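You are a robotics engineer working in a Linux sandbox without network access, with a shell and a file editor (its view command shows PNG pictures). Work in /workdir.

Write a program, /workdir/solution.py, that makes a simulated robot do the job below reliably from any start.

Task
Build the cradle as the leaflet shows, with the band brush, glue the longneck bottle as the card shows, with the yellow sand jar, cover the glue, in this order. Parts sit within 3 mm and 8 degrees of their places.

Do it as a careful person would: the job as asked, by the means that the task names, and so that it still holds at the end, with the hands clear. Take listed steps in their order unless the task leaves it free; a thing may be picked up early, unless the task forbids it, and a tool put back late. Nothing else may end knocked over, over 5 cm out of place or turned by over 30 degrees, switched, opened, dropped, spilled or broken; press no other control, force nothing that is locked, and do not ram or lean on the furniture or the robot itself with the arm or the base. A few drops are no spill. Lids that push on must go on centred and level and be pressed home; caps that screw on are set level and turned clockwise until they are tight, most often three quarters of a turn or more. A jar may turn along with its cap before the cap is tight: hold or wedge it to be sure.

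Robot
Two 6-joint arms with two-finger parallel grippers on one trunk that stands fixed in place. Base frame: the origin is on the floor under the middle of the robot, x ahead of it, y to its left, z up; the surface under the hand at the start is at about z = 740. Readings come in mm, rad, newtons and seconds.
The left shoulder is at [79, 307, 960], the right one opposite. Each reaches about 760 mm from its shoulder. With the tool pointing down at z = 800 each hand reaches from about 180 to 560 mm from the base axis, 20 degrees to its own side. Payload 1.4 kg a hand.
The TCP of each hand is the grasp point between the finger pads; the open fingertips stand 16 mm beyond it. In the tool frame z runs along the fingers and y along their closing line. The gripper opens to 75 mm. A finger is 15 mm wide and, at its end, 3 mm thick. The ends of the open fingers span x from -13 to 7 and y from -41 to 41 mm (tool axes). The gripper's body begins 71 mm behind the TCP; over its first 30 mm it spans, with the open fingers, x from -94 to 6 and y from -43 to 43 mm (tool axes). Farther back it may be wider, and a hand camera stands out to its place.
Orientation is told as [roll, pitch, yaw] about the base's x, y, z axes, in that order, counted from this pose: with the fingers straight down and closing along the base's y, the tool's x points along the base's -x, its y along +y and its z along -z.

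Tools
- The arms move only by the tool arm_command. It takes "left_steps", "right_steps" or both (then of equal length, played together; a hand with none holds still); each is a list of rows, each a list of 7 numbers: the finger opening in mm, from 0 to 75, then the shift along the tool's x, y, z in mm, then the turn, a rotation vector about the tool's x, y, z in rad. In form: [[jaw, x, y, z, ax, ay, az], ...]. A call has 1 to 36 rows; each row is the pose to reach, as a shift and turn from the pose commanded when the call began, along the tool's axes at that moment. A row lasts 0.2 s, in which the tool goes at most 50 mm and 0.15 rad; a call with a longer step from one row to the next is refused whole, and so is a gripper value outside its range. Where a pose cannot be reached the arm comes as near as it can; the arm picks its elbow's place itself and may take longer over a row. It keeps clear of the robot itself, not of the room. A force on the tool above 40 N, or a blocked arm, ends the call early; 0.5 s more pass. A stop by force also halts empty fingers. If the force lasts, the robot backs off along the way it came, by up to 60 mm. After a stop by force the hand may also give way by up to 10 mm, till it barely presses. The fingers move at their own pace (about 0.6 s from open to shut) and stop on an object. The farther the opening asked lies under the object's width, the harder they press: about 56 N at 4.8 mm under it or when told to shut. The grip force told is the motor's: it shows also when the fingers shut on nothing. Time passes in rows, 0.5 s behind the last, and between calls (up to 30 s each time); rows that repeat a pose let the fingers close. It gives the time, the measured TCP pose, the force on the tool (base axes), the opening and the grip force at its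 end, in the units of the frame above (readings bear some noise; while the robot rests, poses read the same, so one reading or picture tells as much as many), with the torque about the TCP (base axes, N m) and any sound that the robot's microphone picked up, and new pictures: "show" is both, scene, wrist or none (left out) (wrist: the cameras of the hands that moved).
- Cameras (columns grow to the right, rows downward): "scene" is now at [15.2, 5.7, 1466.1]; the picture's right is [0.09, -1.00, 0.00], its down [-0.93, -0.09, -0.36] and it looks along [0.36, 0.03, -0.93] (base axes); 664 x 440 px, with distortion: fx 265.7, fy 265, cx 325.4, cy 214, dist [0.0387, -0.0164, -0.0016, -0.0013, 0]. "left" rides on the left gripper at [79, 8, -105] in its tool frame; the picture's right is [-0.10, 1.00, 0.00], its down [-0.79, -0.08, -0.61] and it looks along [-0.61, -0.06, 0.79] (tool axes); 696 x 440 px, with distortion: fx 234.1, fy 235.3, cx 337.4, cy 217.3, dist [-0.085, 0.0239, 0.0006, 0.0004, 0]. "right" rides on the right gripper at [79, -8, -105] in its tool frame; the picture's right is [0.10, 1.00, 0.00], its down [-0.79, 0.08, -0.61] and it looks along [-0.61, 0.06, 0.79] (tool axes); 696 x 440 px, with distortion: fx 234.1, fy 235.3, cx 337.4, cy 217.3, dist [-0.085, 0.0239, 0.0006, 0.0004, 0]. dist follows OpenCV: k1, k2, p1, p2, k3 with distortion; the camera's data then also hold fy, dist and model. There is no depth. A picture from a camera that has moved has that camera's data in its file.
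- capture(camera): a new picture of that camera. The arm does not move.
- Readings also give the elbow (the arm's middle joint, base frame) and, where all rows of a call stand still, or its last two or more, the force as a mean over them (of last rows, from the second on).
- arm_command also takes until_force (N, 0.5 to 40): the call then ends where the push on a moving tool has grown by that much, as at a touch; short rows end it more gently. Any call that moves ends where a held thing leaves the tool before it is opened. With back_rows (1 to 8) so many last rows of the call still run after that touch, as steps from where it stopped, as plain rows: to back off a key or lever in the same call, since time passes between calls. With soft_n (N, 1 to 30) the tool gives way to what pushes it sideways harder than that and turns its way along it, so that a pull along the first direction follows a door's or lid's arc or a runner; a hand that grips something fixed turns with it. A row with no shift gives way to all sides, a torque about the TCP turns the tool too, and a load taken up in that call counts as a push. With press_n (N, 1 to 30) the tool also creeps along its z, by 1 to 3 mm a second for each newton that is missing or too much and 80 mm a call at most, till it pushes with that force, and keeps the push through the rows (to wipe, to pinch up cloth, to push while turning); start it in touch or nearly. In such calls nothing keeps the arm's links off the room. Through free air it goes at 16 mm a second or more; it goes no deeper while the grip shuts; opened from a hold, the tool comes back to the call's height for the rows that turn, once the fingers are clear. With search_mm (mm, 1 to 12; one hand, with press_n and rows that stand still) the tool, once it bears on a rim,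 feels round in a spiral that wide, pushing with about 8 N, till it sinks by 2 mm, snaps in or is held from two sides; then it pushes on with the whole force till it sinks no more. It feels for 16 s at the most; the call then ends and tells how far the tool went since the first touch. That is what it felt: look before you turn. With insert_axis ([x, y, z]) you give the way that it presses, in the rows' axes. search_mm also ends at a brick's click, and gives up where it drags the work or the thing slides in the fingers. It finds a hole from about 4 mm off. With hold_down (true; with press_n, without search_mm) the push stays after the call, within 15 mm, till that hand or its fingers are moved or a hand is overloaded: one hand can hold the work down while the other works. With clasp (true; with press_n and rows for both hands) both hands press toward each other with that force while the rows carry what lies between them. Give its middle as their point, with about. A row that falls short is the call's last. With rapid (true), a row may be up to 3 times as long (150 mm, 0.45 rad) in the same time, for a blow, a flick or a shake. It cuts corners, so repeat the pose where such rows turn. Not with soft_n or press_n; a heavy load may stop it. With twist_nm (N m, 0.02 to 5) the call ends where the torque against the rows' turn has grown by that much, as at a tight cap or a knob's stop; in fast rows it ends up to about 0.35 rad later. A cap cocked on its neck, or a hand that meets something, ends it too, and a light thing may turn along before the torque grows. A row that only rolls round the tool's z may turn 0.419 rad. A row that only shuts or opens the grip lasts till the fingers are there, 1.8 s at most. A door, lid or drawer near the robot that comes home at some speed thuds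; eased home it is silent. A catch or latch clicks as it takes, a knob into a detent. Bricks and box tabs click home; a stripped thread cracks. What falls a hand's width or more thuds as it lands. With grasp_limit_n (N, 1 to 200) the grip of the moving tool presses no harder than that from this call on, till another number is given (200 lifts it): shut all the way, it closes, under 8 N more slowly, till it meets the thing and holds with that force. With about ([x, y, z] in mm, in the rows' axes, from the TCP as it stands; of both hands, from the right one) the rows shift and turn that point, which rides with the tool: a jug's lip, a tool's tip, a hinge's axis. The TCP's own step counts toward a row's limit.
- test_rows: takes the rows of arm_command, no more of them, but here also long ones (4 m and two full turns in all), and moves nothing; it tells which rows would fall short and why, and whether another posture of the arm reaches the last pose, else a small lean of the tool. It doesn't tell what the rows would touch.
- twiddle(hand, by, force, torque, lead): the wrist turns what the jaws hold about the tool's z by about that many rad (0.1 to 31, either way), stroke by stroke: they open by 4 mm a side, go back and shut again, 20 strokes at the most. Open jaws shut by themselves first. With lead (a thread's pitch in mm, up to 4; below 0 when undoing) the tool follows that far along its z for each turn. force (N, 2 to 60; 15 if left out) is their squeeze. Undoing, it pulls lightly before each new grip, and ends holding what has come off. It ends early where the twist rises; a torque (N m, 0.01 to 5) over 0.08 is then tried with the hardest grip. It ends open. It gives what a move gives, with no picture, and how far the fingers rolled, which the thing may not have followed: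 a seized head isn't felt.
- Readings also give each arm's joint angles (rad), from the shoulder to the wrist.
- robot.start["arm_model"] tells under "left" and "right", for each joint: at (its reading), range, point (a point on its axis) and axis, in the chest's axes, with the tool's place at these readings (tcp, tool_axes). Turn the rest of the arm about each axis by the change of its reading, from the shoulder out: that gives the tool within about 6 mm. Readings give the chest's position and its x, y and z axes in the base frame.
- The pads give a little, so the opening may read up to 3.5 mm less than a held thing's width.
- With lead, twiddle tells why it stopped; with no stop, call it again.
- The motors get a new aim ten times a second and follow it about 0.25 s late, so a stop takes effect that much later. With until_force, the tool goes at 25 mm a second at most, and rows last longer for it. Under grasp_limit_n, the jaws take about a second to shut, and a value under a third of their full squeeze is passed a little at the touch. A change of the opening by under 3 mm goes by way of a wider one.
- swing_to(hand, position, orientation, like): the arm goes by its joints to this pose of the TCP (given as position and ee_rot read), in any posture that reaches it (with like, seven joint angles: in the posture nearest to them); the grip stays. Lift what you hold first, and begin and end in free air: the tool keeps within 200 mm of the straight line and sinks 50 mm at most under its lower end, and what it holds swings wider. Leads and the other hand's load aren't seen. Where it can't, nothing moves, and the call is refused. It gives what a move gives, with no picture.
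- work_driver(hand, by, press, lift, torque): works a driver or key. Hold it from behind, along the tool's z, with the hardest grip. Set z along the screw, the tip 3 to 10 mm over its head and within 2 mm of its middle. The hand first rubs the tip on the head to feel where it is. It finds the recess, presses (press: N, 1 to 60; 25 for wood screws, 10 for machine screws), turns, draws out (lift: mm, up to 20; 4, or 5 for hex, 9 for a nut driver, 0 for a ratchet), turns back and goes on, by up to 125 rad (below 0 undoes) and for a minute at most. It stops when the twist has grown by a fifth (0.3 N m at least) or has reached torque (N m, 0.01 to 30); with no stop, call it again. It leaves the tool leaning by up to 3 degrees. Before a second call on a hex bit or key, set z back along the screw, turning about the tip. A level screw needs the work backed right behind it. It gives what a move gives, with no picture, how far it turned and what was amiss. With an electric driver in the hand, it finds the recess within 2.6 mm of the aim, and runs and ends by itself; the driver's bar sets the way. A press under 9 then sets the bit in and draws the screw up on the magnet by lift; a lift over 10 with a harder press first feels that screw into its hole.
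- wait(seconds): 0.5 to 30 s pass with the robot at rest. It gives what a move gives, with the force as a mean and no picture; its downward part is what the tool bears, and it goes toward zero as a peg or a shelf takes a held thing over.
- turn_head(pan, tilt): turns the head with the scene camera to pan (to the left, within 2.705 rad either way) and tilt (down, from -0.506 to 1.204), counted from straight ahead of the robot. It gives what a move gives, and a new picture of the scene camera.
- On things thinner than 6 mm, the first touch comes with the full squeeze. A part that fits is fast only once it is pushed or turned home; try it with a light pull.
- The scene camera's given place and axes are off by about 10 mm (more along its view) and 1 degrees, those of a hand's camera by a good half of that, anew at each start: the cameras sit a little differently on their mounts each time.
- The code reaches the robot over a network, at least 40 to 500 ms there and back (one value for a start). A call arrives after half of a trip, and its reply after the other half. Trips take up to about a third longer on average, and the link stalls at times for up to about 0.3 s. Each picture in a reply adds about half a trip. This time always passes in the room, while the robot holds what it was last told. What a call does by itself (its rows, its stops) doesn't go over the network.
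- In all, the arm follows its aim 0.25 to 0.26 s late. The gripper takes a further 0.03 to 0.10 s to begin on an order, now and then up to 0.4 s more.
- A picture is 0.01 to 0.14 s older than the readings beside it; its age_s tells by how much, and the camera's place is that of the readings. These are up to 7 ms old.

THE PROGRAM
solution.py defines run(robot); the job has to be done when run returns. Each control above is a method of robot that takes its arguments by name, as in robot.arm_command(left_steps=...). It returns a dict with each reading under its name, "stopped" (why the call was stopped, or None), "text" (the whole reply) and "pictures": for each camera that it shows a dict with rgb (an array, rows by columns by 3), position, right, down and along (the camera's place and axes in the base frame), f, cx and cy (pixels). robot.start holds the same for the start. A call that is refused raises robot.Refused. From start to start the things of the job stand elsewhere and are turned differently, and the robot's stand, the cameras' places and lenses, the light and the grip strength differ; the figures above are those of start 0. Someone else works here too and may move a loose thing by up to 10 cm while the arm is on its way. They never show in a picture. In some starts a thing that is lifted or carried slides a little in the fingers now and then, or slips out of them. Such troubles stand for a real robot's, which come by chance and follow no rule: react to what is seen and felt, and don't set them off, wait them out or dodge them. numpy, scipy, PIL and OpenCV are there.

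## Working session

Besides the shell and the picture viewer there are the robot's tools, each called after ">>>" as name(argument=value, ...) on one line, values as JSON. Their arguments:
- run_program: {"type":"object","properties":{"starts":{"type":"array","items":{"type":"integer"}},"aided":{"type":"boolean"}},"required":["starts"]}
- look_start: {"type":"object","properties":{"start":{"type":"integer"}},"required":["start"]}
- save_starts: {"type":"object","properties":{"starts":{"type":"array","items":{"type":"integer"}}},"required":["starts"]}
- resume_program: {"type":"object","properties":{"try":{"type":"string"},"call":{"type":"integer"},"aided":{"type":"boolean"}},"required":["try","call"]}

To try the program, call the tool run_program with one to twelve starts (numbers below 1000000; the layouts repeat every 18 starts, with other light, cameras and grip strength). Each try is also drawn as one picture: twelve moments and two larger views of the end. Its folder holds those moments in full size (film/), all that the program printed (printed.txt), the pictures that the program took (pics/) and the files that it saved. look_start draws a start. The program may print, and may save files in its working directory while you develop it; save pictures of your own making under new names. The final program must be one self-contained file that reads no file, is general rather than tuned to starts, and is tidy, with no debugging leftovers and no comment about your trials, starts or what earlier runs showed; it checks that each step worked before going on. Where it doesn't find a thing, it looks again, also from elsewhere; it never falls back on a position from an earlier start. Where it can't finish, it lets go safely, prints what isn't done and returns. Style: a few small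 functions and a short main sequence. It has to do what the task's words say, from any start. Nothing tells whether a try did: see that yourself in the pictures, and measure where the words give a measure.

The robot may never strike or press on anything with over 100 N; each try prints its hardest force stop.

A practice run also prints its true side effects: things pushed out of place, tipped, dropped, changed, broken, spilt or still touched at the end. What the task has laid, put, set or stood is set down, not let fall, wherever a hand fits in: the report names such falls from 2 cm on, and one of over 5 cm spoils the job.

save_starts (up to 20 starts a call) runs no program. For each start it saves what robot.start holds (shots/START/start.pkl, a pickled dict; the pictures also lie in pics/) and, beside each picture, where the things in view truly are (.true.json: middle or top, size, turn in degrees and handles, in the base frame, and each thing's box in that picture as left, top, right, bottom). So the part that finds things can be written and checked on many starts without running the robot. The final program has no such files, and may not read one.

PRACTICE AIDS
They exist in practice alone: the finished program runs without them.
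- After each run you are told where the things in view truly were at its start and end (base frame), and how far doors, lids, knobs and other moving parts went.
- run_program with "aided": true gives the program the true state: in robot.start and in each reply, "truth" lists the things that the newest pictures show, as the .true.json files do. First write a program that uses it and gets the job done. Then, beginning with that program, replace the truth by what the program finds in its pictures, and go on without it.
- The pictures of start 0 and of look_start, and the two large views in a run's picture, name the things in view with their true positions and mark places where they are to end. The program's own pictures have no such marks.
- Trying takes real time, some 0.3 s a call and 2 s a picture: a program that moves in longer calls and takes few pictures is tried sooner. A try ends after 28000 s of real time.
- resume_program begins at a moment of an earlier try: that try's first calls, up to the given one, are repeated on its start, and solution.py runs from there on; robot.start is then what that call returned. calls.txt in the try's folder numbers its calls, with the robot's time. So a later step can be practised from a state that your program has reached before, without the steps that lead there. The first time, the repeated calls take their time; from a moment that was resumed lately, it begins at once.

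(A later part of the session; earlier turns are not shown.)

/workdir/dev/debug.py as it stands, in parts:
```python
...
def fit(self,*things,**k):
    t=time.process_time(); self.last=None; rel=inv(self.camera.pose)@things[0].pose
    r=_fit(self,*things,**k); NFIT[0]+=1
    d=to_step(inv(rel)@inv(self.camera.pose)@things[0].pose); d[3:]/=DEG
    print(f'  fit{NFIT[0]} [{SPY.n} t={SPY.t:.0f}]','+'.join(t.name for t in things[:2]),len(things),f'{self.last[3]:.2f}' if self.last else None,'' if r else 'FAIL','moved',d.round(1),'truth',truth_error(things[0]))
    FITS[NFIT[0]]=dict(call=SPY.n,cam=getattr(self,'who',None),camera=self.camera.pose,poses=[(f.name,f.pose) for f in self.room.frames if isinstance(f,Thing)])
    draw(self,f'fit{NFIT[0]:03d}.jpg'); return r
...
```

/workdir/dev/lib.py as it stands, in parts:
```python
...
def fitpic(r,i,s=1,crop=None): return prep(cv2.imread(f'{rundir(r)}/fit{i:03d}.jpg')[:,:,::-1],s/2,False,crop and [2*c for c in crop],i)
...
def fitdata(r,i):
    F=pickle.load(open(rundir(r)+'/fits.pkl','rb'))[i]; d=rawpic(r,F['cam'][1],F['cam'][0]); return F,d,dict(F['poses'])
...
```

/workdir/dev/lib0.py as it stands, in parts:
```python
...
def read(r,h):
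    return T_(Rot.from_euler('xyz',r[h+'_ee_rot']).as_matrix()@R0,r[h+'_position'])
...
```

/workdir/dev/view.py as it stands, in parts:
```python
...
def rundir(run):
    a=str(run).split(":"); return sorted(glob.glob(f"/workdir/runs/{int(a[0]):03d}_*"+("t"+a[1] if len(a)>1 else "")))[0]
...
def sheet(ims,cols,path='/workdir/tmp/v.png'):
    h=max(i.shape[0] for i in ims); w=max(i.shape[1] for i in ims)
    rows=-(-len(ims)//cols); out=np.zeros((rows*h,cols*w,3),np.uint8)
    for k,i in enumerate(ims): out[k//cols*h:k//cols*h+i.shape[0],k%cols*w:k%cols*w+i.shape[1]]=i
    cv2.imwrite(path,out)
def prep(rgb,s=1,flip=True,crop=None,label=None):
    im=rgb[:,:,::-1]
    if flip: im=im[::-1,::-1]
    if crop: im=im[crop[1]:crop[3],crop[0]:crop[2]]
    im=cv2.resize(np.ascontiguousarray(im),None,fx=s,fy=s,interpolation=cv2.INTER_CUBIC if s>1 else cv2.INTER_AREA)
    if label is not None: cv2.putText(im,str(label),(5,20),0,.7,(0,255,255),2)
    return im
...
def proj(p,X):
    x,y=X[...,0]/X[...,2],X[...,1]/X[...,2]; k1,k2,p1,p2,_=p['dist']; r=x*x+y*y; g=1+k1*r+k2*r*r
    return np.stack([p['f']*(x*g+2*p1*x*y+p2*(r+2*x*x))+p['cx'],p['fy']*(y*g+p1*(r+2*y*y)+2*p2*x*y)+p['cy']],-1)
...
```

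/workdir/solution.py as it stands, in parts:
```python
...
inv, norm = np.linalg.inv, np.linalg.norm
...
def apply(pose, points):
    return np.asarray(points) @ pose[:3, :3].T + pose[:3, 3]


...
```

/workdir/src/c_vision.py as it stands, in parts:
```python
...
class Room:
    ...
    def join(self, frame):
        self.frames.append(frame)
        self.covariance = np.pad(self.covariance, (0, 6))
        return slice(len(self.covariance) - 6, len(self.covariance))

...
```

>>> run_program(starts=[126,128,129,130,133,134,135,136,137,138,141,142], aided=true)

```text
start 126: the program ran to its end; ended at 515 s after 183 calls; force stops 0; side effects: none; picture: runs/030_start126/film.png
truly, at the start (base frame, mm): cradle bed middle [345.0, 105.0, 748.0], turned -90.0 degrees; roller cheek middle [419.0, 502.0, 767.0], turned -93.0 degrees; roller cheek middle [416.0, 447.0, 767.0], turned -93.0 degrees; rubber roller middle [237.0, 478.0, 762.0], turned -5.0 degrees; rubber roller middle [292.0, 476.0, 762.0], turned -5.0 degrees; end stop middle [413.0, 392.0, 789.0], turned -93.0 degrees; neck fork middle [410.0, 333.0, 780.0], turned -93.0 degrees; catch pan middle [298.0, 345.0, 757.0], turned 120.0 degrees; sand guard middle [340.0, 473.0, 794.0], turned -93.0 degrees; longneck bottle middle [420.0, -193.0, 779.0], turned 111.0 degrees; crank cork middle [363.0, -313.0, 759.0], turned -72.0 degrees; band brush middle [346.0, -154.0, 765.0], turned 91.0 degrees; yellow sand jar middle [211.0, 71.0, 779.0], turned -146.0 degrees; cradle parts tray middle [339.0, 411.0, 761.0], turned -93.0 degrees; glue jar middle [210.0, -257.0, 787.0], turned 96.0 degrees; bottle and brush tray middle [392.0, -196.0, 761.0], turned -89.0 degrees
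truly, at the end (base frame, mm): cradle bed middle [427.0, 108.0, 748.0], turned -109.0 degrees; roller cheek middle [419.0, 502.0, 767.0], turned -93.0 degrees; roller cheek middle [416.0, 447.0, 767.0], turned -93.0 degrees; rubber roller middle [237.0, 478.0, 762.0], turned -5.0 degrees; rubber roller middle [292.0, 476.0, 762.0], turned -5.0 degrees; end stop middle [413.0, 392.0, 789.0], turned -93.0 degrees; neck fork middle [410.0, 333.0, 780.0], turned -93.0 degrees; catch pan middle [298.0, 345.0, 757.0], turned 120.0 degrees; sand guard middle [340.0, 473.0, 794.0], turned -93.0 degrees; longneck bottle middle [420.0, -193.0, 779.0], turned 111.0 degrees; crank cork middle [363.0, -313.0, 759.0], turned -72.0 degrees; band brush middle [346.0, -154.0, 765.0], turned 91.0 degrees; yellow sand jar middle [265.0, -177.0, 779.0], turned -6.0 degrees; cradle parts tray middle [339.0, 411.0, 761.0], turned -93.0 degrees; glue jar middle [210.0, -257.0, 787.0], turned 96.0 degrees; bottle and brush tray middle [392.0, -196.0, 761.0], turned -89.0 degrees

start 128: the program ran to its end; ended at 486 s after 204 calls; force stops 0; side effects: none; picture: runs/030_start128/film.png
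truly, at the start (base frame, mm): cradle bed middle [395.0, 55.0, 748.0], turned -90.0 degrees; roller cheek middle [468.0, 466.0, 767.0], turned -93.0 degrees; roller cheek middle [465.0, 411.0, 767.0], turned -93.0 degrees; rubber roller middle [287.0, 442.0, 762.0], turned -92.0 degrees; rubber roller middle [342.0, 439.0, 762.0], turned -92.0 degrees; end stop middle [463.0, 357.0, 789.0], turned -93.0 degrees; neck fork middle [460.0, 297.0, 780.0], turned -93.0 degrees; catch pan middle [575.0, 359.0, 751.0], turned 1.0 degrees; sand guard middle [390.0, 437.0, 794.0], turned -93.0 degrees; longneck bottle middle [493.0, -253.0, 779.0], turned 106.0 degrees; crank cork middle [342.0, -397.0, 751.0], turned 113.0 degrees; band brush middle [420.0, -212.0, 765.0], turned 90.0 degrees; yellow sand jar middle [255.0, 152.0, 779.0], turned 11.0 degrees; cradle parts tray middle [389.0, 375.0, 761.0], turned -93.0 degrees; glue jar middle [313.0, -310.0, 787.0], turned 95.0 degrees; bottle and brush tray middle [465.0, -255.0, 761.0], turned -90.0 degrees
truly, at the end (base frame, mm): cradle bed middle [343.0, -27.0, 748.0], turned 45.0 degrees; roller cheek middle [372.0, 177.0, 761.0], turned -89.0 degrees; roller cheek middle [465.0, 412.0, 767.0], turned -93.0 degrees; rubber roller middle [287.0, 442.0, 762.0], turned -73.0 degrees; rubber roller middle [342.0, 439.0, 762.0], turned -43.0 degrees; end stop middle [463.0, 357.0, 789.0], turned -93.0 degrees; neck fork middle [460.0, 297.0, 780.0], turned -93.0 degrees; catch pan middle [575.0, 359.0, 751.0], turned 1.0 degrees; sand guard middle [390.0, 437.0, 794.0], turned -93.0 degrees; longneck bottle middle [493.0, -253.0, 779.0], turned 106.0 degrees; crank cork middle [342.0, -397.0, 751.0], turned 113.0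 degrees; band brush middle [420.0, -212.0, 765.0], turned 90.0 degrees; yellow sand jar middle [255.0, 152.0, 779.0], turned 11.0 degrees; glue jar middle [313.0, -310.0, 787.0], turned 95.0 degrees; cradle parts tray middle [389.0, 375.0, 761.0], turned -93.0 degrees; bottle and brush tray middle [465.0, -255.0, 761.0], turned -90.0 degrees

start 129: the program ran to its end; ended at 1177 s after 634 calls; force stops 0; side effects: cradle crank is still touched; picture: runs/030_start129/film.png
truly, at the start (base frame, mm): cradle bed middle [345.0, 55.0, 748.0], turned -90.0 degrees; roller cheek middle [409.0, 476.0, 767.0], turned -90.0 degrees; roller cheek middle [409.0, 421.0, 767.0], turned -90.0 degrees; rubber roller middle [229.0, 441.0, 762.0], turned -85.0 degrees; rubber roller middle [284.0, 442.0, 762.0], turned -85.0 degrees; end stop middle [410.0, 366.0, 789.0], turned -90.0 degrees; neck fork middle [410.0, 306.0, 780.0], turned -90.0 degrees; catch pan middle [210.0, 132.0, 751.0], turned -19.0 degrees; sand guard middle [332.0, 442.0, 794.0], turned -90.0 degrees; longneck bottle middle [442.0, -252.0, 779.0], turned 115.0 degrees; crank cork middle [330.0, -379.0, 756.0], turned 10.0 degrees; band brush middle [367.0, -216.0, 765.0], turned 94.0 degrees; yellow sand jar middle [279.0, -207.0, 779.0], turned 163.0 degrees; cradle parts tray middle [335.0, 380.0, 761.0], turned -90.0 degrees; bottle and brush tray middle [414.0, -255.0, 761.0], turned -86.0 degrees; glue jar middle [231.0, -332.0, 787.0], turned 67.0 degrees
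truly, at the end (base frame, mm): cradle bed middle [348.0, 55.0, 748.0], turned 70.0 degrees; roller cheek middle [307.0, -56.0, 767.0], turned -110.0 degrees; roller cheek middle [340.0, 32.0, 767.0], turned -110.0 degrees; rubber roller middle [301.0, -3.0, 776.0], turned 160.0 degrees; rubber roller middle [346.0, -20.0, 776.0], turned -20.0 degrees; end stop middle [299.0, -76.0, 789.0], turned -110.0 degrees; neck fork middle [379.0, 139.0, 780.0], turned -110.0 degrees; catch pan middle [362.0, 94.0, 757.0], turned 70.0 degrees; sand guard middle [304.0, 116.0, 794.0], turned 70.0 degrees; longneck bottle middle [341.0, 36.0, 809.0], turned 160.0 degrees; crank cork middle [400.0, 199.0, 821.0], turned 162.0 degrees; band brush middle [367.0, -216.0, 765.0], turned 94.0 degrees; yellow sand jar middle [279.0, -207.0, 779.0], turned 163.0 degrees; cradle parts tray middle [335.0, 380.0, 761.0], turned -90.0 degrees; glue jar middle [231.0, -332.0, 787.0], turned 67.0 degrees; bottle cradle leaflet middle [646.0, 92.0, 873.0], turned -82.0 degrees

start 130: the program ran to its end; ended at 485 s after 211 calls; force stops 0; side effects: none; picture: runs/030_start130/film.png
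truly, at the start (base frame, mm): cradle bed middle [395.0, -45.0, 748.0], turned -90.0 degrees; roller cheek middle [451.0, 384.0, 767.0], turned -87.0 degrees; roller cheek middle [454.0, 329.0, 767.0], turned -87.0 degrees; rubber roller middle [273.0, 342.0, 762.0], turned -83.0 degrees; rubber roller middle [328.0, 345.0, 762.0], turned -83.0 degrees; end stop middle [457.0, 274.0, 789.0], turned -87.0 degrees; neck fork middle [460.0, 215.0, 780.0], turned -87.0 degrees; catch pan middle [255.0, -1.0, 751.0], turned 170.0 degrees; sand guard middle [376.0, 347.0, 794.0], turned -87.0 degrees; longneck bottle middle [493.0, -353.0, 779.0], turned 112.0 degrees; crank cork middle [373.0, -478.0, 751.0], turned -25.0 degrees; band brush middle [420.0, -313.0, 765.0], turned 90.0 degrees; yellow sand jar middle [275.0, -272.0, 779.0], turned -168.0 degrees; cradle parts tray middle [381.0, 285.0, 761.0], turned -87.0 degrees; glue jar middle [290.0, -436.0, 787.0], turned 78.0 degrees; bottle and brush tray middle [465.0, -355.0, 761.0], turned -90.0 degrees
truly, at the end (base frame, mm): cradle bed middle [378.0, -63.0, 748.0], turned 53.0 degrees; roller cheek middle [307.0, -157.0, 767.0], turned -127.0 degrees; roller cheek middle [363.0, -83.0, 767.0], turned -128.0 degrees; rubber roller middle [316.0, -106.0, 776.0], turned -37.0 degrees; rubber roller middle [355.0, -134.0, 776.0], turned -37.0 degrees; end stop middle [457.0, 274.0, 789.0], turned -87.0 degrees; neck fork middle [460.0, 214.0, 780.0], turned -87.0 degrees; catch pan middle [255.0, -1.0, 751.0], turned 170.0 degrees; sand guard middle [376.0, 347.0, 794.0], turned -87.0 degrees; longneck bottle middle [493.0, -353.0, 779.0], turned 112.0 degrees; crank cork middle [373.0, -478.0, 751.0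], turned -25.0 degrees; band brush middle [420.0, -313.0, 765.0], turned 90.0 degrees; yellow sand jar middle [275.0, -272.0, 779.0], turned -168.0 degrees; glue jar middle [290.0, -436.0, 787.0], turned 78.0 degrees; cradle parts tray middle [381.0, 285.0, 761.0], turned -87.0 degrees; bottle and brush tray middle [465.0, -355.0, 761.0], turned -90.0 degrees

start 133: the program ran to its end; ended at 430 s after 196 calls; force stops 0; side effects: none; picture: runs/030_start133/film.png
truly, at the start (base frame, mm): cradle bed middle [495.0, 5.0, 748.0], turned -90.0 degrees; roller cheek middle [570.0, 426.0, 767.0], turned -87.0 degrees; roller cheek middle [572.0, 372.0, 767.0], turned -87.0 degrees; rubber roller middle [391.0, 385.0, 762.0], turned -64.0 degrees; rubber roller middle [446.0, 388.0, 762.0], turned -64.0 degrees; end stop middle [574.0, 317.0, 789.0], turned -87.0 degrees; neck fork middle [577.0, 257.0, 780.0], turned -87.0 degrees; catch pan middle [460.0, 265.0, 757.0], turned -102.0 degrees; sand guard middle [494.0, 390.0, 794.0], turned -87.0 degrees; longneck bottle middle [580.0, -327.0, 779.0], turned 106.0 degrees; crank cork middle [618.0, -130.0, 751.0], turned 62.0 degrees; band brush middle [507.0, -287.0, 765.0], turned 90.0 degrees; yellow sand jar middle [360.0, -198.0, 779.0], turned -64.0 degrees; cradle parts tray middle [499.0, 328.0, 761.0], turned -87.0 degrees; glue jar middle [389.0, -383.0, 787.0], turned 62.0 degrees
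truly, at the end (base frame, mm): cradle bed middle [435.0, 1.0, 748.0], turned 58.0 degrees; roller cheek middle [373.0, -98.0, 767.0], turned -122.0 degrees; roller cheek middle [422.0, -19.0, 767.0], turned -123.0 degrees; rubber roller middle [378.0, -45.0, 776.0], turned -32.0 degrees; rubber roller middle [419.0, -71.0, 776.0], turned -32.0 degrees; end stop middle [574.0, 317.0, 789.0], turned -87.0 degrees; neck fork middle [577.0, 257.0, 780.0], turned -87.0 degrees; catch pan middle [460.0, 265.0, 757.0], turned -102.0 degrees; sand guard middle [494.0, 390.0, 794.0], turned -87.0 degrees; longneck bottle middle [580.0, -327.0, 779.0], turned 106.0 degrees; crank cork middle [618.0, -130.0, 751.0], turned 62.0 degrees; band brush middle [507.0, -287.0, 765.0], turned 90.0 degrees; yellow sand jar middle [360.0, -198.0, 779.0], turned -64.0 degrees; glue jar middle [389.0, -383.0, 787.0], turned 62.0 degrees; cradle parts tray middle [499.0, 328.0, 761.0], turned -87.0 degrees; bottle and brush tray middle [552.0, -329.0, 761.0], turned -90.0 degrees

start 134: the program ran to its end; ended at 379 s after 137 calls; force stops 0; side effects: none; picture: runs/030_start134/film.png
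truly, at the start (base frame, mm): cradle bed middle [480.0, -145.0, 748.0], turned -70.0 degrees; roller cheek middle [494.0, 281.0, 767.0], turned -91.0 degrees; roller cheek middle [493.0, 226.0, 767.0], turned -91.0 degrees; rubber roller middle [313.0, 252.0, 762.0], turned -52.0 degrees; rubber roller middle [368.0, 251.0, 762.0], turned -52.0 degrees; end stop middle [492.0, 171.0, 789.0], turned -91.0 degrees; neck fork middle [490.0, 111.0, 780.0], turned -91.0 degrees; catch pan middle [344.0, 121.0, 757.0], turned -91.0 degrees; sand guard middle [416.0, 250.0, 794.0], turned -91.0 degrees; longneck bottle middle [543.0, -453.0, 779.0], turned 106.0 degrees; crank cork middle [323.0, -432.0, 751.0], turned 11.0 degrees; band brush middle [470.0, -413.0, 765.0], turned 90.0 degrees; yellow sand jar middle [313.0, -168.0, 779.0], turned -53.0 degrees; cradle parts tray middle [417.0, 188.0, 761.0], turned -91.0 degrees; glue jar middle [369.0, -522.0, 787.0], turned 96.0 degrees; bottle and brush tray middle [515.0, -455.0, 761.0], turned -90.0 degrees
truly, at the end (base frame, mm): cradle bed middle [385.0, -145.0, 748.0], turned 57.0 degrees; roller cheek middle [494.0, 281.0, 767.0], turned -91.0 degrees; roller cheek middle [493.0, 226.0, 767.0], turned -91.0 degrees; rubber roller middle [313.0, 252.0, 762.0], turned -52.0 degrees; rubber roller middle [368.0, 251.0, 762.0], turned -52.0 degrees; end stop middle [492.0, 171.0, 789.0], turned -91.0 degrees; neck fork middle [490.0, 111.0, 780.0], turned -91.0 degrees; catch pan middle [344.0, 121.0, 757.0], turned -91.0 degrees; sand guard middle [416.0, 250.0, 794.0], turned -91.0 degrees; longneck bottle middle [543.0, -453.0, 779.0], turned 106.0 degrees; crank cork middle [323.0, -432.0, 751.0],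 turned 11.0 degrees; band brush middle [470.0, -413.0, 765.0], turned 90.0 degrees; yellow sand jar middle [373.0, -359.0, 779.0], turned 107.0 degrees; glue jar middle [369.0, -522.0, 787.0], turned 96.0 degrees; cradle parts tray middle [417.0, 188.0, 761.0], turned -91.0 degrees; bottle and brush tray middle [515.0, -455.0, 761.0], turned -90.0 degrees

start 135: the program ran to its end; ended at 1876 s after 873 calls; force stops 0; side effects: cradle crank is still touched; picture: runs/030_start135/film.png
truly, at the start (base frame, mm): cradle bed middle [495.0, 105.0, 748.0], turned -90.0 degrees; roller cheek middle [557.0, 524.0, 767.0], turned -92.0 degrees; roller cheek middle [555.0, 469.0, 767.0], turned -92.0 degrees; rubber roller middle [376.0, 498.0, 762.0], turned -68.0 degrees; rubber roller middle [431.0, 496.0, 762.0], turned -68.0 degrees; end stop middle [553.0, 414.0, 789.0], turned -92.0 degrees; neck fork middle [551.0, 354.0, 780.0], turned -92.0 degrees; catch pan middle [426.0, 384.0, 757.0], turned 93.0 degrees; sand guard middle [479.0, 494.0, 794.0], turned -92.0 degrees; longneck bottle middle [602.0, -205.0, 779.0], turned 107.0 degrees; crank cork middle [621.0, -25.0, 751.0], turned -64.0 degrees; band brush middle [529.0, -166.0, 765.0], turned 91.0 degrees; yellow sand jar middle [404.0, -148.0, 779.0], turned 58.0 degrees; cradle parts tray middle [479.0, 432.0, 761.0], turned -92.0 degrees; glue jar middle [403.0, -302.0, 787.0], turned 99.0 degrees; bottle and brush tray middle [575.0, -208.0, 761.0], turned -89.0 degrees
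truly, at the end (base frame, mm): cradle bed middle [437.0, 49.0, 748.0], turned 65.0 degrees; roller cheek middle [388.0, -58.0, 767.0], turned -115.0 degrees; roller cheek middle [427.0, 27.0, 767.0], turned -115.0 degrees; rubber roller middle [386.0, -5.0, 776.0], turned -25.0 degrees; rubber roller middle [430.0, -25.0, 776.0], turned 155.0 degrees; end stop middle [378.0, -78.0, 789.0], turned -115.0 degrees; neck fork middle [474.0, 129.0, 780.0], turned -114.0 degrees; catch pan middle [455.0, 87.0, 757.0], turned -115.0 degrees; sand guard middle [399.0, 113.0, 794.0], turned 65.0 degrees; longneck bottle middle [429.0, 30.0, 809.0], turned -25.0 degrees; crank cork middle [489.0, 168.0, 791.0], turned 166.0 degrees; band brush middle [529.0, -166.0, 765.0], turned 91.0 degrees; yellow sand jar middle [404.0, -148.0, 779.0], turned 58.0 degrees; cradle parts tray middle [478.0, 431.0, 761.0], turned -92.0 degrees; glue jar middle [403.0, -302.0, 787.0], turned 99.0 degrees; bottle cradle leaflet middle [807.0, 114.0, 873.0], turned -91.0 degrees

start 136: the program ran to its end; ended at 1545 s after 560 calls; force stops 0; side effects: none; picture: runs/030_start136/film.png
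truly, at the start (base frame, mm): cradle bed middle [480.0, 117.0, 748.0], turned -176.0 degrees; roller cheek middle [542.0, 472.0, 767.0], turned -90.0 degrees; roller cheek middle [542.0, 417.0, 767.0], turned -90.0 degrees; rubber roller middle [362.0, 439.0, 762.0], turned -71.0 degrees; rubber roller middle [417.0, 439.0, 762.0], turned -71.0 degrees; end stop middle [542.0, 362.0, 789.0], turned -90.0 degrees; neck fork middle [542.0, 302.0, 780.0], turned -90.0 degrees; catch pan middle [435.0, 313.0, 757.0], turned 11.0 degrees; sand guard middle [465.0, 439.0, 794.0], turned -90.0 degrees; longneck bottle middle [585.0, -255.0, 779.0], turned 109.0 degrees; crank cork middle [481.0, -364.0, 766.0], turned 97.0 degrees; band brush middle [513.0, -213.0, 765.0], turned 89.0 degrees; yellow sand jar middle [347.0, -19.0, 779.0], turned 16.0 degrees; glue jar middle [411.0, -293.0, 787.0], turned 82.0 degrees; cradle parts tray middle [467.0, 377.0, 761.0], turned -90.0 degrees; bottle and brush tray middle [557.0, -256.0, 761.0], turned -91.0 degrees
truly, at the end (base frame, mm): cradle bed middle [444.0, 33.0, 748.0], turned 62.0 degrees; roller cheek middle [388.0, -70.0, 767.0], turned -118.0 degrees; roller cheek middle [433.0, 12.0, 767.0], turned -118.0 degrees; rubber roller middle [389.0, -18.0, 776.0], turned -28.0 degrees; rubber roller middle [432.0, -42.0, 776.0], turned -29.0 degrees; end stop middle [379.0, -87.0, 789.0], turned -118.0 degrees; neck fork middle [487.0, 112.0, 780.0], turned -119.0 degrees; catch pan middle [465.0, 70.0, 757.0], turned -118.0 degrees; sand guard middle [410.0, 100.0, 794.0], turned -119.0 degrees; longneck bottle middle [437.0, 18.0, 809.0], turned 152.0 degrees; crank cork middle [481.0, -364.0, 766.0], turned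 97.0 degrees; band brush middle [513.0, -213.0, 765.0], turned 89.0 degrees; yellow sand jar middle [386.0, -176.0, 779.0], turned -157.0 degrees; glue jar middle [411.0, -293.0, 787.0], turned 82.0 degrees; cradle parts tray middle [471.0, 382.0, 761.0], turned -91.0 degrees

start 137: the program ran to its end; ended at 937 s after 429 calls; force stops 0; side effects: none; picture: runs/030_start137/film.png
truly, at the start (base frame, mm): cradle bed middle [495.0, 55.0, 748.0], turned -90.0 degrees; roller cheek middle [546.0, 490.0, 767.0], turned -82.0 degrees; roller cheek middle [554.0, 435.0, 767.0], turned -82.0 degrees; rubber roller middle [372.0, 432.0, 762.0], turned -43.0 degrees; rubber roller middle [427.0, 440.0, 762.0], turned -43.0 degrees; end stop middle [561.0, 381.0, 789.0], turned -82.0 degrees; neck fork middle [569.0, 321.0, 780.0], turned -82.0 degrees; catch pan middle [423.0, 308.0, 757.0], turned -82.0 degrees; sand guard middle [474.0, 446.0, 794.0], turned -82.0 degrees; longneck bottle middle [583.0, -251.0, 779.0], turned 110.0 degrees; crank cork middle [508.0, -366.0, 759.0], turned -129.0 degrees; band brush middle [510.0, -210.0, 765.0], turned 89.0 degrees; yellow sand jar middle [396.0, -244.0, 779.0], turned -125.0 degrees; glue jar middle [405.0, -354.0, 787.0], turned 78.0 degrees; cradle parts tray middle [485.0, 385.0, 761.0], turned -82.0 degrees; bottle and brush tray middle [555.0, -253.0, 761.0], turned -91.0 degrees
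truly, at the end (base frame, mm): cradle bed middle [437.0, 8.0, 748.0], turned 57.0 degrees; roller cheek middle [373.0, -91.0, 767.0], turned -123.0 degrees; roller cheek middle [424.0, -13.0, 767.0], turned -123.0 degrees; rubber roller middle [377.0, -40.0, 776.0], turned -33.0 degrees; rubber roller middle [418.0, -66.0, 776.0], turned -33.0 degrees; end stop middle [363.0, -107.0, 789.0], turned -123.0 degrees; neck fork middle [485.0, 83.0, 780.0], turned -123.0 degrees; catch pan middle [460.0, 43.0, 757.0], turned -123.0 degrees; sand guard middle [407.0, 77.0, 794.0], turned -123.0 degrees; longneck bottle middle [428.0, -6.0, 809.0], turned -33.0 degrees; crank cork middle [508.0, -366.0, 759.0], turned -129.0 degrees; band brush middle [510.0, -210.0, 765.0], turned 89.0 degrees; yellow sand jar middle [396.0, -244.0, 779.0], turned -125.0 degrees; glue jar middle [405.0, -354.0, 787.0], turned 78.0 degrees; cradle parts tray middle [485.0, 385.0, 761.0], turned -82.0 degrees

start 138: the program ran to its end; ended at 515 s after 238 calls; force stops 0; side effects: none; picture: runs/030_start138/film.png
truly, at the start (base frame, mm): cradle bed middle [495.0, 55.0, 748.0], turned -90.0 degrees; roller cheek middle [548.0, 465.0, 767.0], turned -92.0 degrees; roller cheek middle [546.0, 410.0, 767.0], turned -92.0 degrees; rubber roller middle [367.0, 439.0, 762.0], turned -53.0 degrees; rubber roller middle [422.0, 437.0, 762.0], turned -53.0 degrees; end stop middle [544.0, 355.0, 789.0], turned -92.0 degrees; neck fork middle [541.0, 295.0, 780.0], turned -92.0 degrees; catch pan middle [395.0, 308.0, 757.0], turned -92.0 degrees; sand guard middle [470.0, 435.0, 794.0], turned -92.0 degrees; longneck bottle middle [584.0, -256.0, 779.0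], turned 108.0 degrees; crank cork middle [360.0, -66.0, 751.0], turned 151.0 degrees; band brush middle [510.0, -218.0, 765.0], turned 92.0 degrees; yellow sand jar middle [410.0, -163.0, 779.0], turned 38.0 degrees; cradle parts tray middle [469.0, 373.0, 761.0], turned -92.0 degrees; glue jar middle [398.0, -285.0, 787.0], turned 121.0 degrees; bottle and brush tray middle [557.0, -259.0, 761.0], turned -88.0 degrees
truly, at the end (base frame, mm): cradle bed middle [443.0, 32.0, 748.0], turned 66.0 degrees; roller cheek middle [395.0, -75.0, 767.0], turned -114.0 degrees; roller cheek middle [433.0, 10.0, 767.0], turned -114.0 degrees; rubber roller middle [392.0, -24.0, 776.0], turned -24.0 degrees; rubber roller middle [437.0, -41.0, 776.0], turned -24.0 degrees; end stop middle [543.0, 355.0, 789.0], turned -92.0 degrees; neck fork middle [541.0, 295.0, 780.0], turned -92.0 degrees; catch pan middle [394.0, 307.0, 757.0], turned -92.0 degrees; sand guard middle [469.0, 435.0, 794.0], turned -92.0 degrees; longneck bottle middle [584.0, -256.0, 779.0], turned 108.0 degrees; crank cork middle [347.0, 167.0, 751.0], turned -97.0 degrees; band brush middle [510.0, -218.0, 765.0], turned 92.0 degrees; yellow sand jar middle [410.0, -163.0, 779.0], turned 38.0 degrees; glue jar middle [398.0, -285.0, 787.0], turned 121.0 degrees; cradle parts tray middle [469.0, 373.0, 761.0], turned -92.0 degrees

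start 141: the program ran to its end; ended at 528 s after 242 calls; force stops 0; side effects: none; picture: runs/030_start141/film.png
truly, at the start (base frame, mm): cradle bed middle [495.0, -95.0, 748.0], turned -90.0 degrees; roller cheek middle [561.0, 317.0, 767.0], turned -91.0 degrees; roller cheek middle [559.0, 262.0, 767.0], turned -91.0 degrees; rubber roller middle [380.0, 288.0, 762.0], turned -52.0 degrees; rubber roller middle [435.0, 287.0, 762.0], turned -52.0 degrees; end stop middle [558.0, 207.0, 789.0], turned -91.0 degrees; neck fork middle [557.0, 147.0, 780.0], turned -91.0 degrees; catch pan middle [410.0, 158.0, 757.0], turned -91.0 degrees; sand guard middle [483.0, 286.0, 794.0], turned -91.0 degrees; longneck bottle middle [597.0, -417.0, 779.0], turned 106.0 degrees; crank cork middle [652.0, -200.0, 751.0], turned -24.0 degrees; band brush middle [525.0, -376.0, 765.0], turned 89.0 degrees; yellow sand jar middle [339.0, -96.0, 779.0], turned -5.0 degrees; glue jar middle [372.0, -492.0, 787.0], turned 56.0 degrees; bottle and brush tray middle [569.0, -419.0, 761.0], turned -91.0 degrees; cradle parts tray middle [484.0, 224.0, 761.0], turned -91.0 degrees
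truly, at the end (base frame, mm): cradle bed middle [436.0, -89.0, 748.0], turned 61.0 degrees; roller cheek middle [379.0, -192.0, 767.0], turned -119.0 degrees; roller cheek middle [425.0, -111.0, 767.0], turned -119.0 degrees; rubber roller middle [380.0, -140.0, 776.0], turned -29.0 degrees; rubber roller middle [423.0, -163.0, 776.0], turned -29.0 degrees; end stop middle [558.0, 207.0, 789.0], turned -91.0 degrees; neck fork middle [557.0, 147.0, 780.0], turned -91.0 degrees; catch pan middle [410.0, 158.0, 757.0], turned -91.0 degrees; sand guard middle [483.0, 286.0, 794.0], turned -91.0 degrees; longneck bottle middle [597.0, -417.0, 779.0], turned 106.0 degrees; crank cork middle [652.0, -200.0, 751.0], turned -24.0 degrees; band brush middle [525.0, -376.0, 765.0], turned 89.0 degrees; yellow sand jar middle [418.0, -304.0, 779.0], turned -41.0 degrees; glue jar middle [372.0, -492.0, 787.0], turned 56.0 degrees; cradle parts tray middle [484.0, 224.0, 761.0], turned -91.0 degrees; bottle and brush tray middle [569.0, -419.0, 761.0], turned -91.0 degrees

start 142: the program ran to its end; ended at 525 s after 228 calls; force stops 0; side effects: cradle roller0 is still touched; picture: runs/030_start142/film.png
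truly, at the start (base frame, mm): cradle bed middle [321.0, 59.0, 748.0], turned -172.0 degrees; roller cheek middle [400.0, 443.0, 767.0], turned -89.0 degrees; roller cheek middle [400.0, 388.0, 767.0], turned -89.0 degrees; rubber roller middle [220.0, 408.0, 762.0], turned -53.0 degrees; rubber roller middle [275.0, 409.0, 762.0], turned -53.0 degrees; end stop middle [401.0, 333.0, 789.0], turned -89.0 degrees; neck fork middle [401.0, 273.0, 780.0], turned -89.0 degrees; catch pan middle [247.0, 292.0, 757.0], turned 110.0 degrees; sand guard middle [323.0, 409.0, 794.0], turned -89.0 degrees; longneck bottle middle [445.0, -243.0, 779.0], turned 106.0 degrees; crank cork middle [312.0, -428.0, 751.0], turned 94.0 degrees; band brush middle [372.0, -203.0, 765.0], turned 90.0 degrees; yellow sand jar middle [276.0, -169.0, 779.0], turned 71.0 degrees; cradle parts tray middle [325.0, 347.0, 761.0], turned -89.0 degrees; glue jar middle [223.0, -299.0, 787.0], turned 75.0 degrees; bottle and brush tray middle [417.0, -245.0, 761.0], turned -90.0 degrees
truly, at the end (base frame, mm): cradle bed middle [323.0, 29.0, 748.0], turned 58.0 degrees; roller cheek middle [261.0, -71.0, 767.0], turned -122.0 degrees; roller cheek middle [310.0, 8.0, 767.0], turned -122.0 degrees; rubber roller middle [265.0, -16.0, 810.0], turned -159.0 degrees; rubber roller middle [307.0, -43.0, 776.0], turned -32.0 degrees; neck fork middle [401.0, 273.0, 780.0], turned -89.0 degrees; sand guard middle [323.0, 409.0, 794.0], turned -89.0 degrees; longneck bottle middle [445.0, -243.0, 779.0], turned 106.0 degrees; crank cork middle [312.0, -428.0, 751.0], turned 94.0 degrees; band brush middle [372.0, -203.0, 765.0], turned 90.0 degrees; yellow sand jar middle [276.0, -169.0, 779.0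], turned 71.0 degrees; glue jar middle [223.0, -299.0, 787.0], turned 75.0 degrees; bottle and brush tray middle [417.0, -245.0, 761.0], turned -90.0 degrees; cradle parts tray middle [325.0, 347.0, 761.0], turned -89.0 degrees; bottle cradle leaflet middle [646.0, 113.0, 873.0], turned -91.0 degrees
```

```bash
cd /workdir && cat > dev/sum.py <<'E'
import sys,glob,re,itertools
for d in sorted(glob.glob(f'/workdir/runs/{int(sys.argv[1]):03d}_*')):
    if len(sys.argv)>2 and d.split('start')[1] not in sys.argv[2:]: continue
    L=open(d+'/out.txt').read().split('\n'); out=[]; step=''
    for i,l in enumerate(L):
        if l.startswith('====='): step=' '.join(l[6:].split('[')[0].replace('set_part','').split())+'@'+l.split('[')[1].split()[0]+':'
        if l.startswith('Trouble'):
            at=re.findall(r"'(\w+):",L[i+1]); at=[a for a in at if a not in('easiest','follow','slide','choose','straight','route')]
            out.append((step,re.sub(r'; the commanded.*|found |the |is | it should be','',l[9:])+'<'+'/'.join(at[-2:]))); step=''
        if 'Error' in l or l.startswith('DROP'): out.append((step,l[:80])); step=''
    s=''
    for (st,t),g in itertools.groupby(out):
        n=len(list(g)); s+=f" {'| '+st if st else ';'} {t}{f' x{n}' if n>1 else ''}"
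    print(d.split('start')[1],'FAIL' if any(l.startswith('Not done') for l in L) else 'ok',re.sub(r'END calls |\.\d+','',L[-2]),s)
E
python3 dev/sum.py 30
```

```text
126 FAIL 183 t 514 cpu 151  | set_bed@29: no room to turn bed<move_bed/bed_way ; no room to turn bed<move_bed/bed_way ; bed not where<fetch/grasp ; no room to turn bed<move_bed/bed_way x3
128 FAIL 204 t 485 cpu 83  | cheek@50: cheek did not go home<set_part ; right arm fell short<face/travel ; cheek did not go home<set_part x4
129 FAIL 634 t 1176 cpu 185  | pan@163: pan not where<fetch/grasp | set_crank@326: crank did not click<set_crank ; crank did not click<set_crank x2 ; no way to put crank down<put_aside/put_down ; crank did not click<set_crank x2 | empty_hands@604: no way to put crank down<put_aside/put_down ; no way to put crank down<put_aside/put_down x5
130 FAIL 211 t 484 cpu 87  | roller@104: right arm fell short<face/travel | pan@179: no way to pick pan up<set_part/fetch ; no way to pick pan up<set_part/fetch x5
133 FAIL 196 t 430 cpu 85  | pan@164: no way to pick pan up<set_part/fetch ; no way to pick pan up<set_part/fetch x5
134 FAIL 137 t 379 cpu 89  | cheek@107: no way to pick cheek up<set_part/fetch ; no way to pick cheek up<set_part/fetch x5
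135 FAIL 873 t 1875 cpu 204  | cheek@64: cheek not where<fetch/grasp | pan@193: pan did not go home<set_part ; pan did not go home<set_part x2 | set_crank@434: crank did not click<set_crank ; crank did not click<set_crank x2 ; no way to put crank down<put_aside/put_down ; crank did not click<set_crank ; it no way there; nothing moved<call/_answer | get_clear@826: right arm fell short<get_clear/let_go | empty_hands@843: no way to put crank down<put_aside/put_down ; no way to put crank down<put_aside/put_down x5
136 FAIL 560 t 1545 cpu 488  | survey@0: glue jar not to be found<survey/find ; crank not to be found<survey/find | roller@288: stopped in row 10 (left hand): held thing left tool<bring/travel ; roller not where<set_part | set_crank@528: no way to pick crank up<set_crank/fetch ; no way to pick crank up<set_crank/fetch x5
137 FAIL 429 t 937 cpu 128  | set_bed@27: a place out of right arm's reach<move_bed/let_go ; a place out of right arm's reach<get_clear/let_go | roller@135: roller did not go home<set_part | pan@220: stopped in row 1 (left hand): held thing left tool<bring/travel | set_crank@397: no way to pick crank up<set_crank/fetch ; no way to pick crank up<set_crank/fetch x5
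138 FAIL 238 t 515 cpu 96  | pan@206: no way to pick pan up<set_part/fetch ; no way to pick pan up<set_part/fetch x5
141 FAIL 242 t 527 cpu 110  | pan@210: no way to pick pan up<set_part/fetch ; no way to pick pan up<set_part/fetch x5
142 FAIL 228 t 524 cpu 90  | roller@133: right arm fell short<face/travel ; right arm fell short<face/travel x2 ; no way to put roller down<put_aside/put_down ; right arm fell short<face/travel x2 | empty_hands@198: no way to put roller down<put_aside/put_down ; no way to put roller down<put_aside/put_down x5
```

```bash
cd /workdir && for d in runs/030_* runs/028_* runs/013_*; do echo $d $(find $d -type f -printf '%TH:%TM\n' | sort | sed -n '1p;$p') pics $(ls $d/pics/*.png | wc -l); done; df -h /workdir | tail -1; cat runs/030_start134/printed.txt | head; ls runs/030_start134 | grep -v 'fit[0-9]'; nproc
```

```text
runs/030_start126 00:00 11:06 pics 49
runs/030_start128 00:00 11:07 pics 57
runs/030_start129 00:00 11:31 pics 197
runs/030_start130 00:00 11:07 pics 67
runs/030_start133 00:00 11:06 pics 66
runs/030_start134 00:00 11:03 pics 46
runs/030_start135 00:00 11:48 pics 221
runs/030_start136 00:00 11:28 pics 192
runs/030_start137 00:00 11:17 pics 131
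runs/030_start138 00:00 11:06 pics 75
runs/030_start141 00:00 11:08 pics 75
runs/030_start142 00:00 11:06 pics 65
runs/028_start23 00:00 10:01 pics 70
runs/013_start17 00:00 03:29 pics 53
runs/013_start19 00:00 03:29 pics 48
runs/013_start23 00:00 03:40 pics 106
runs/013_start5 00:00 03:40 pics 106
runs/013_start6 00:00 03:27 pics 35
/dev/vda        252G  5.2G   76G   7% /
calls.txt
ck_0.pkl
ck_107.pkl
ck_133.pkl
ck_137.pkl
ck_51.pkl
film
film.png
fits.pkl
log.pkl
out.txt
pics
printed.txt
solution.py
2
```

```bash
cd /workdir && for d in runs/030_*; do echo ${d: -3} $(sed -n '1,/===== set_bed/p' $d/out.txt | grep '   spot' | sed 's/   spot //; s/  */ /g; s/\[ /[/g; s/\.\( \|]\)/\1/g; s/\[[0-9]* -\?[0-9]* \([0-9]*\)\]/z\1/; s/ tray\| jar//' | head -12 | tr '\n' '|'); done
```

```text
126 bed 0.81 z756 [4 -4.2 -0 ]|parts 0.55 z740 [4.5 -2.6 -0 ]|bottle 0.64 z740 [4.3 4.6 0 ]|glue 0.39 z740 [2 -0.2 0 ]|sand 0.78 z740 [1 0 -0]|crank 0.8 z755 [3.5 -0 2.9]|pan 0.82 z738 [3.3 -2 8.4]|
128 bed 0.79 z756 [19.8 -3.7 -0 ]|parts 0.6 z740 [16.4 -1.4 0 ]|bottle 0.66 z740 [15.9 -0.5 -0 ]|glue 0.53 z740 [18.6 -2.8 -0 ]|sand 0.85 z740 [15.7 -0.9 -0 ]|crank 0.79 z747 [20.2 -4.5 6.2]|pan 0.92 z719 [16.6 -0.9 21.5]|
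129 bed 0.84 z756 [1 2.7 -0 ]|parts 0.54 z740 [1.8 0.6 -0 ]|bottle 0.66 z740 [4.9 3.6 0 ]|glue 0.61 z740 [6.2 1.7 -0 ]|sand 0.68 z740 [10.8 -0.5 0 ]|crank 0.74 z752 [5.8 -1 1.2]|pan 0.84 z735 [3.2 1.7 4.8]|
130 bed 0.9 z756 [7.8 2.3 -0 ]|parts 0.71 z740 [13.3 -1.2 0 ]|bottle 0.63 z740 [11.1 -0.9 -0 ]|glue 0.57 z740 [12 -2.4 -0 ]|sand 0.82 z740 [13.7 -2.6 -0 ]|crank 0.67 z749 [7.7 -7.1 2.9]|pan 0.9 z733 [11 -2.8 7.3]|
133 bed 0.95 z756 [1.6 6 -0 ]|parts 0.72 z740 [-1.3 7.4 -0 ]|bottle 0.67 z740 [3.3 7.9 -0 ]|glue 0.65 z740 [5.6 2.9 -0 ]|sand 0.84 z740 [5.1 6.3 0 ]|crank 0.68 z750 [4.9 2.9 2.3]|pan 0.82 z731 [4.5 4.3 15 ]|
134 bed 0.79 z756 [15.7 -5.2 -0 ]|parts 0.66 z740 [12.3 -6.3 0 ]|bottle 0.68 z740 [15.8 -0.5 -0 ]|glue 0.35 z740 [58.7 -628.8 0 ]|glue 0.35 z740 [57.4 -691.7 0 ]|glue 0.35 z740 [-42.6 -137.8 0 ]|glue 0.35 z740 [-155.8 -159.9 0 ]|glue 0.38 z740 [11.2 -1 0 ]|sand 0.76 z740 [17.2 1.3 -0 ]|crank 0.8 z749 [13.6 -0.3 3.6]|pan 0.67 z779 [-134.5 516.9 -32.6]|
135 bed 0.88 z756 [4 -0.1 -0 ]|parts 0.65 z740 [4.8 -0.1 -0 ]|bottle 0.55 z740 [2.8 -6.3 -0 ]|glue 0.52 z740 [6.5 -5.3 -0 ]|sand 0.76 z740 [5.7 -1.8 0 ]|crank 0.64 z752 [5.6 -7.8 0.4]|pan 0.78 z741 [11.3 -5.7 4.9]|
136 bed 0.78 z756 [6.2 -1 -0 ]|parts 0.65 z740 [8.1 -2.5 -0 ]|bottle 0.51 z740 [6.3 -2.4 -0 ]|glue 0.35 z740 [1.5 -1.1 0 ]|glue 0.35 z740 [96.5 -611.3 0 ]|glue 0.35 z740 [61.7 -296.7 0 ]|glue 0.35 z740 [-34.7 -459 0 ]|glue 0.35 z740 [-109.1 -626.9 0 ]|bed 0.93 z756 [3.7 -0.4 -0 ]|parts 0.64 z740 [9.3 -2.9 -0 ]|bottle 0.54 z740 [4.6 -2.9 0 ]|glue 0.51 z740 [11 -6.6 -0 ]|
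137 bed 0.79 z756 [1.1 1.2 -0 ]|parts 0.59 z740 [8.1 1.6 0 ]|bottle 0.71 z740 [4.7 -0.2 -0 ]|glue 0.66 z740 [5.3 -1.6 -0 ]|sand 0.85 z740 [6.2 -5.6 0 ]|crank 0.85 z756 [2.3 -2.4 4.2]|pan 0.94 z748 [8 0.6 -2.5]|
138 bed 0.67 z756 [0.2 -1.2 -0 ]|parts 0.62 z740 [2.2 -0.9 0 ]|bottle 0.64 z740 [0.3 7.8 -0 ]|glue 0.39 z740 [1.9 5.3 -0 ]|sand 0.86 z740 [0.7 6.8 -0 ]|crank 0.77 z749 [2.1 4.4 4.5]|pan 0.83 z724 [8.4 -1.8 21.6]|
141 bed 0.5 z756 [3.7 4.8 -0 ]|parts 0.67 z740 [7.7 0.2 0 ]|bottle 0.67 z740 [4.2 0.9 -0 ]|glue 0.65 z740 [8.6 -1.9 -0 ]|sand 0.72 z740 [7.1 0.7 0 ]|crank 0.38 z750 [19.5 -432.5 -5.1]|pan 0.93 z723 [12.6 1.3 22.7]|
142 bed 0.89 z756 [2.1 1.4 -0 ]|parts 0.59 z740 [-0.7 2.9 -0 ]|bottle 0.61 z740 [4.9 8 -0 ]|glue 0.58 z740 [6.1 4.9 -0 ]|sand 0.88 z740 [5.8 1 0 ]|crank 0.74 z746 [5.3 0.1 5.7]|pan 0.85 z738 [-0.8 0.8 8 ]|
```

```bash
cd /workdir && cat >> dev/lib.py <<'E'
import re
def lines(r): return open(rundir(r)+'/out.txt').read().split('\n')
def bestfit(r,name,k=0):
    "fit number of the best candidate before the k-th spot line of this thing"
    L=lines(r); i=[n for n,l in enumerate(L) if l.startswith('   spot '+name)][k]; c=[]
    for j in range(i-1,0,-1):
        if not L[j].startswith(('   agreement','  fit')): break
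        if L[j].startswith('   agreement'): c.append((float(L[j].split(name)[1].split()[0]),int(re.match(r'  fit(\d+)',L[j-1])[1]),L[j]))
    print(r,max(c)); return max(c)[1]
def around(r,i,name,half=70,s=2,raw=False):
    F,d,P=fitdata(r,i); c={'glue jar':(0,0,50),'crank':(37,12,0),'bottle':(200,0,0),'cheek':(0,0,15)}.get(name,(0,0,10))
    Q=[apply(inv(F['camera'])@p,c) for n,p in F['poses'] if n==name]; u,v=np.array(d['rgb'].shape[1::-1])-proj(d,min(Q,key=norm))
    u=int(np.clip(u,half,696-half)); v=int(np.clip(v,half,440-half)); crop=[u-half,v-half,u+half,v+half]
    return prep(d['rgb'],s,True,crop,i) if raw else fitpic(r,i,s,crop)
E
python3 - <<'E'
exec(open('dev/lib.py').read())
ims=[]
for s,n,k in (('128','pan',0),('138','pan',0),('141','pan',0),('135','pan',0),('134','pan',0),('126','glue jar',0),('134','glue jar',4),('136','glue jar',0),('141','crank',0),('136','crank',0)):
    r='30:'+s; ims.append(around(r,bestfit(r,n,k),n,75))
sheet(ims,5)
E
```

```text
30:128 (0.92, 34, '   agreement pan 0.92 [1.] [559. 360. 719.]')
30:138 (0.84, 37, '   agreement pan 0.84 [1.] [386. 310. 724.]')
30:141 (0.94, 40, '   agreement pan 0.94 [1.] [397. 157. 723.]')
30:135 (0.78, 35, '   agreement pan 0.78 [1.] [415. 389. 741.]')
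30:134 (0.87, 52, '   agreement pan 0.87 [0.8] [ 479. -396.  779.]')
30:126 (0.39, 25, '   agreement glue jar 0.39 [1.] [ 208. -257.  740.]')
30:134 (0.4, 33, '   agreement glue jar 0.4 [1.] [ 358. -521.  740.]')
30:136 (0.35, 25, '   agreement glue jar 0.35 [0.9] [ 402. -286.  740.]')
30:141 (0.65, 28, '   agreement crank 0.65 [1.  0.2 0. ] [632. 194. 750.]')
30:136 (0.0, 71, '   agreement crank 0.0 [1.  0.8 1. ] [ 457. -394.  794.]')
```

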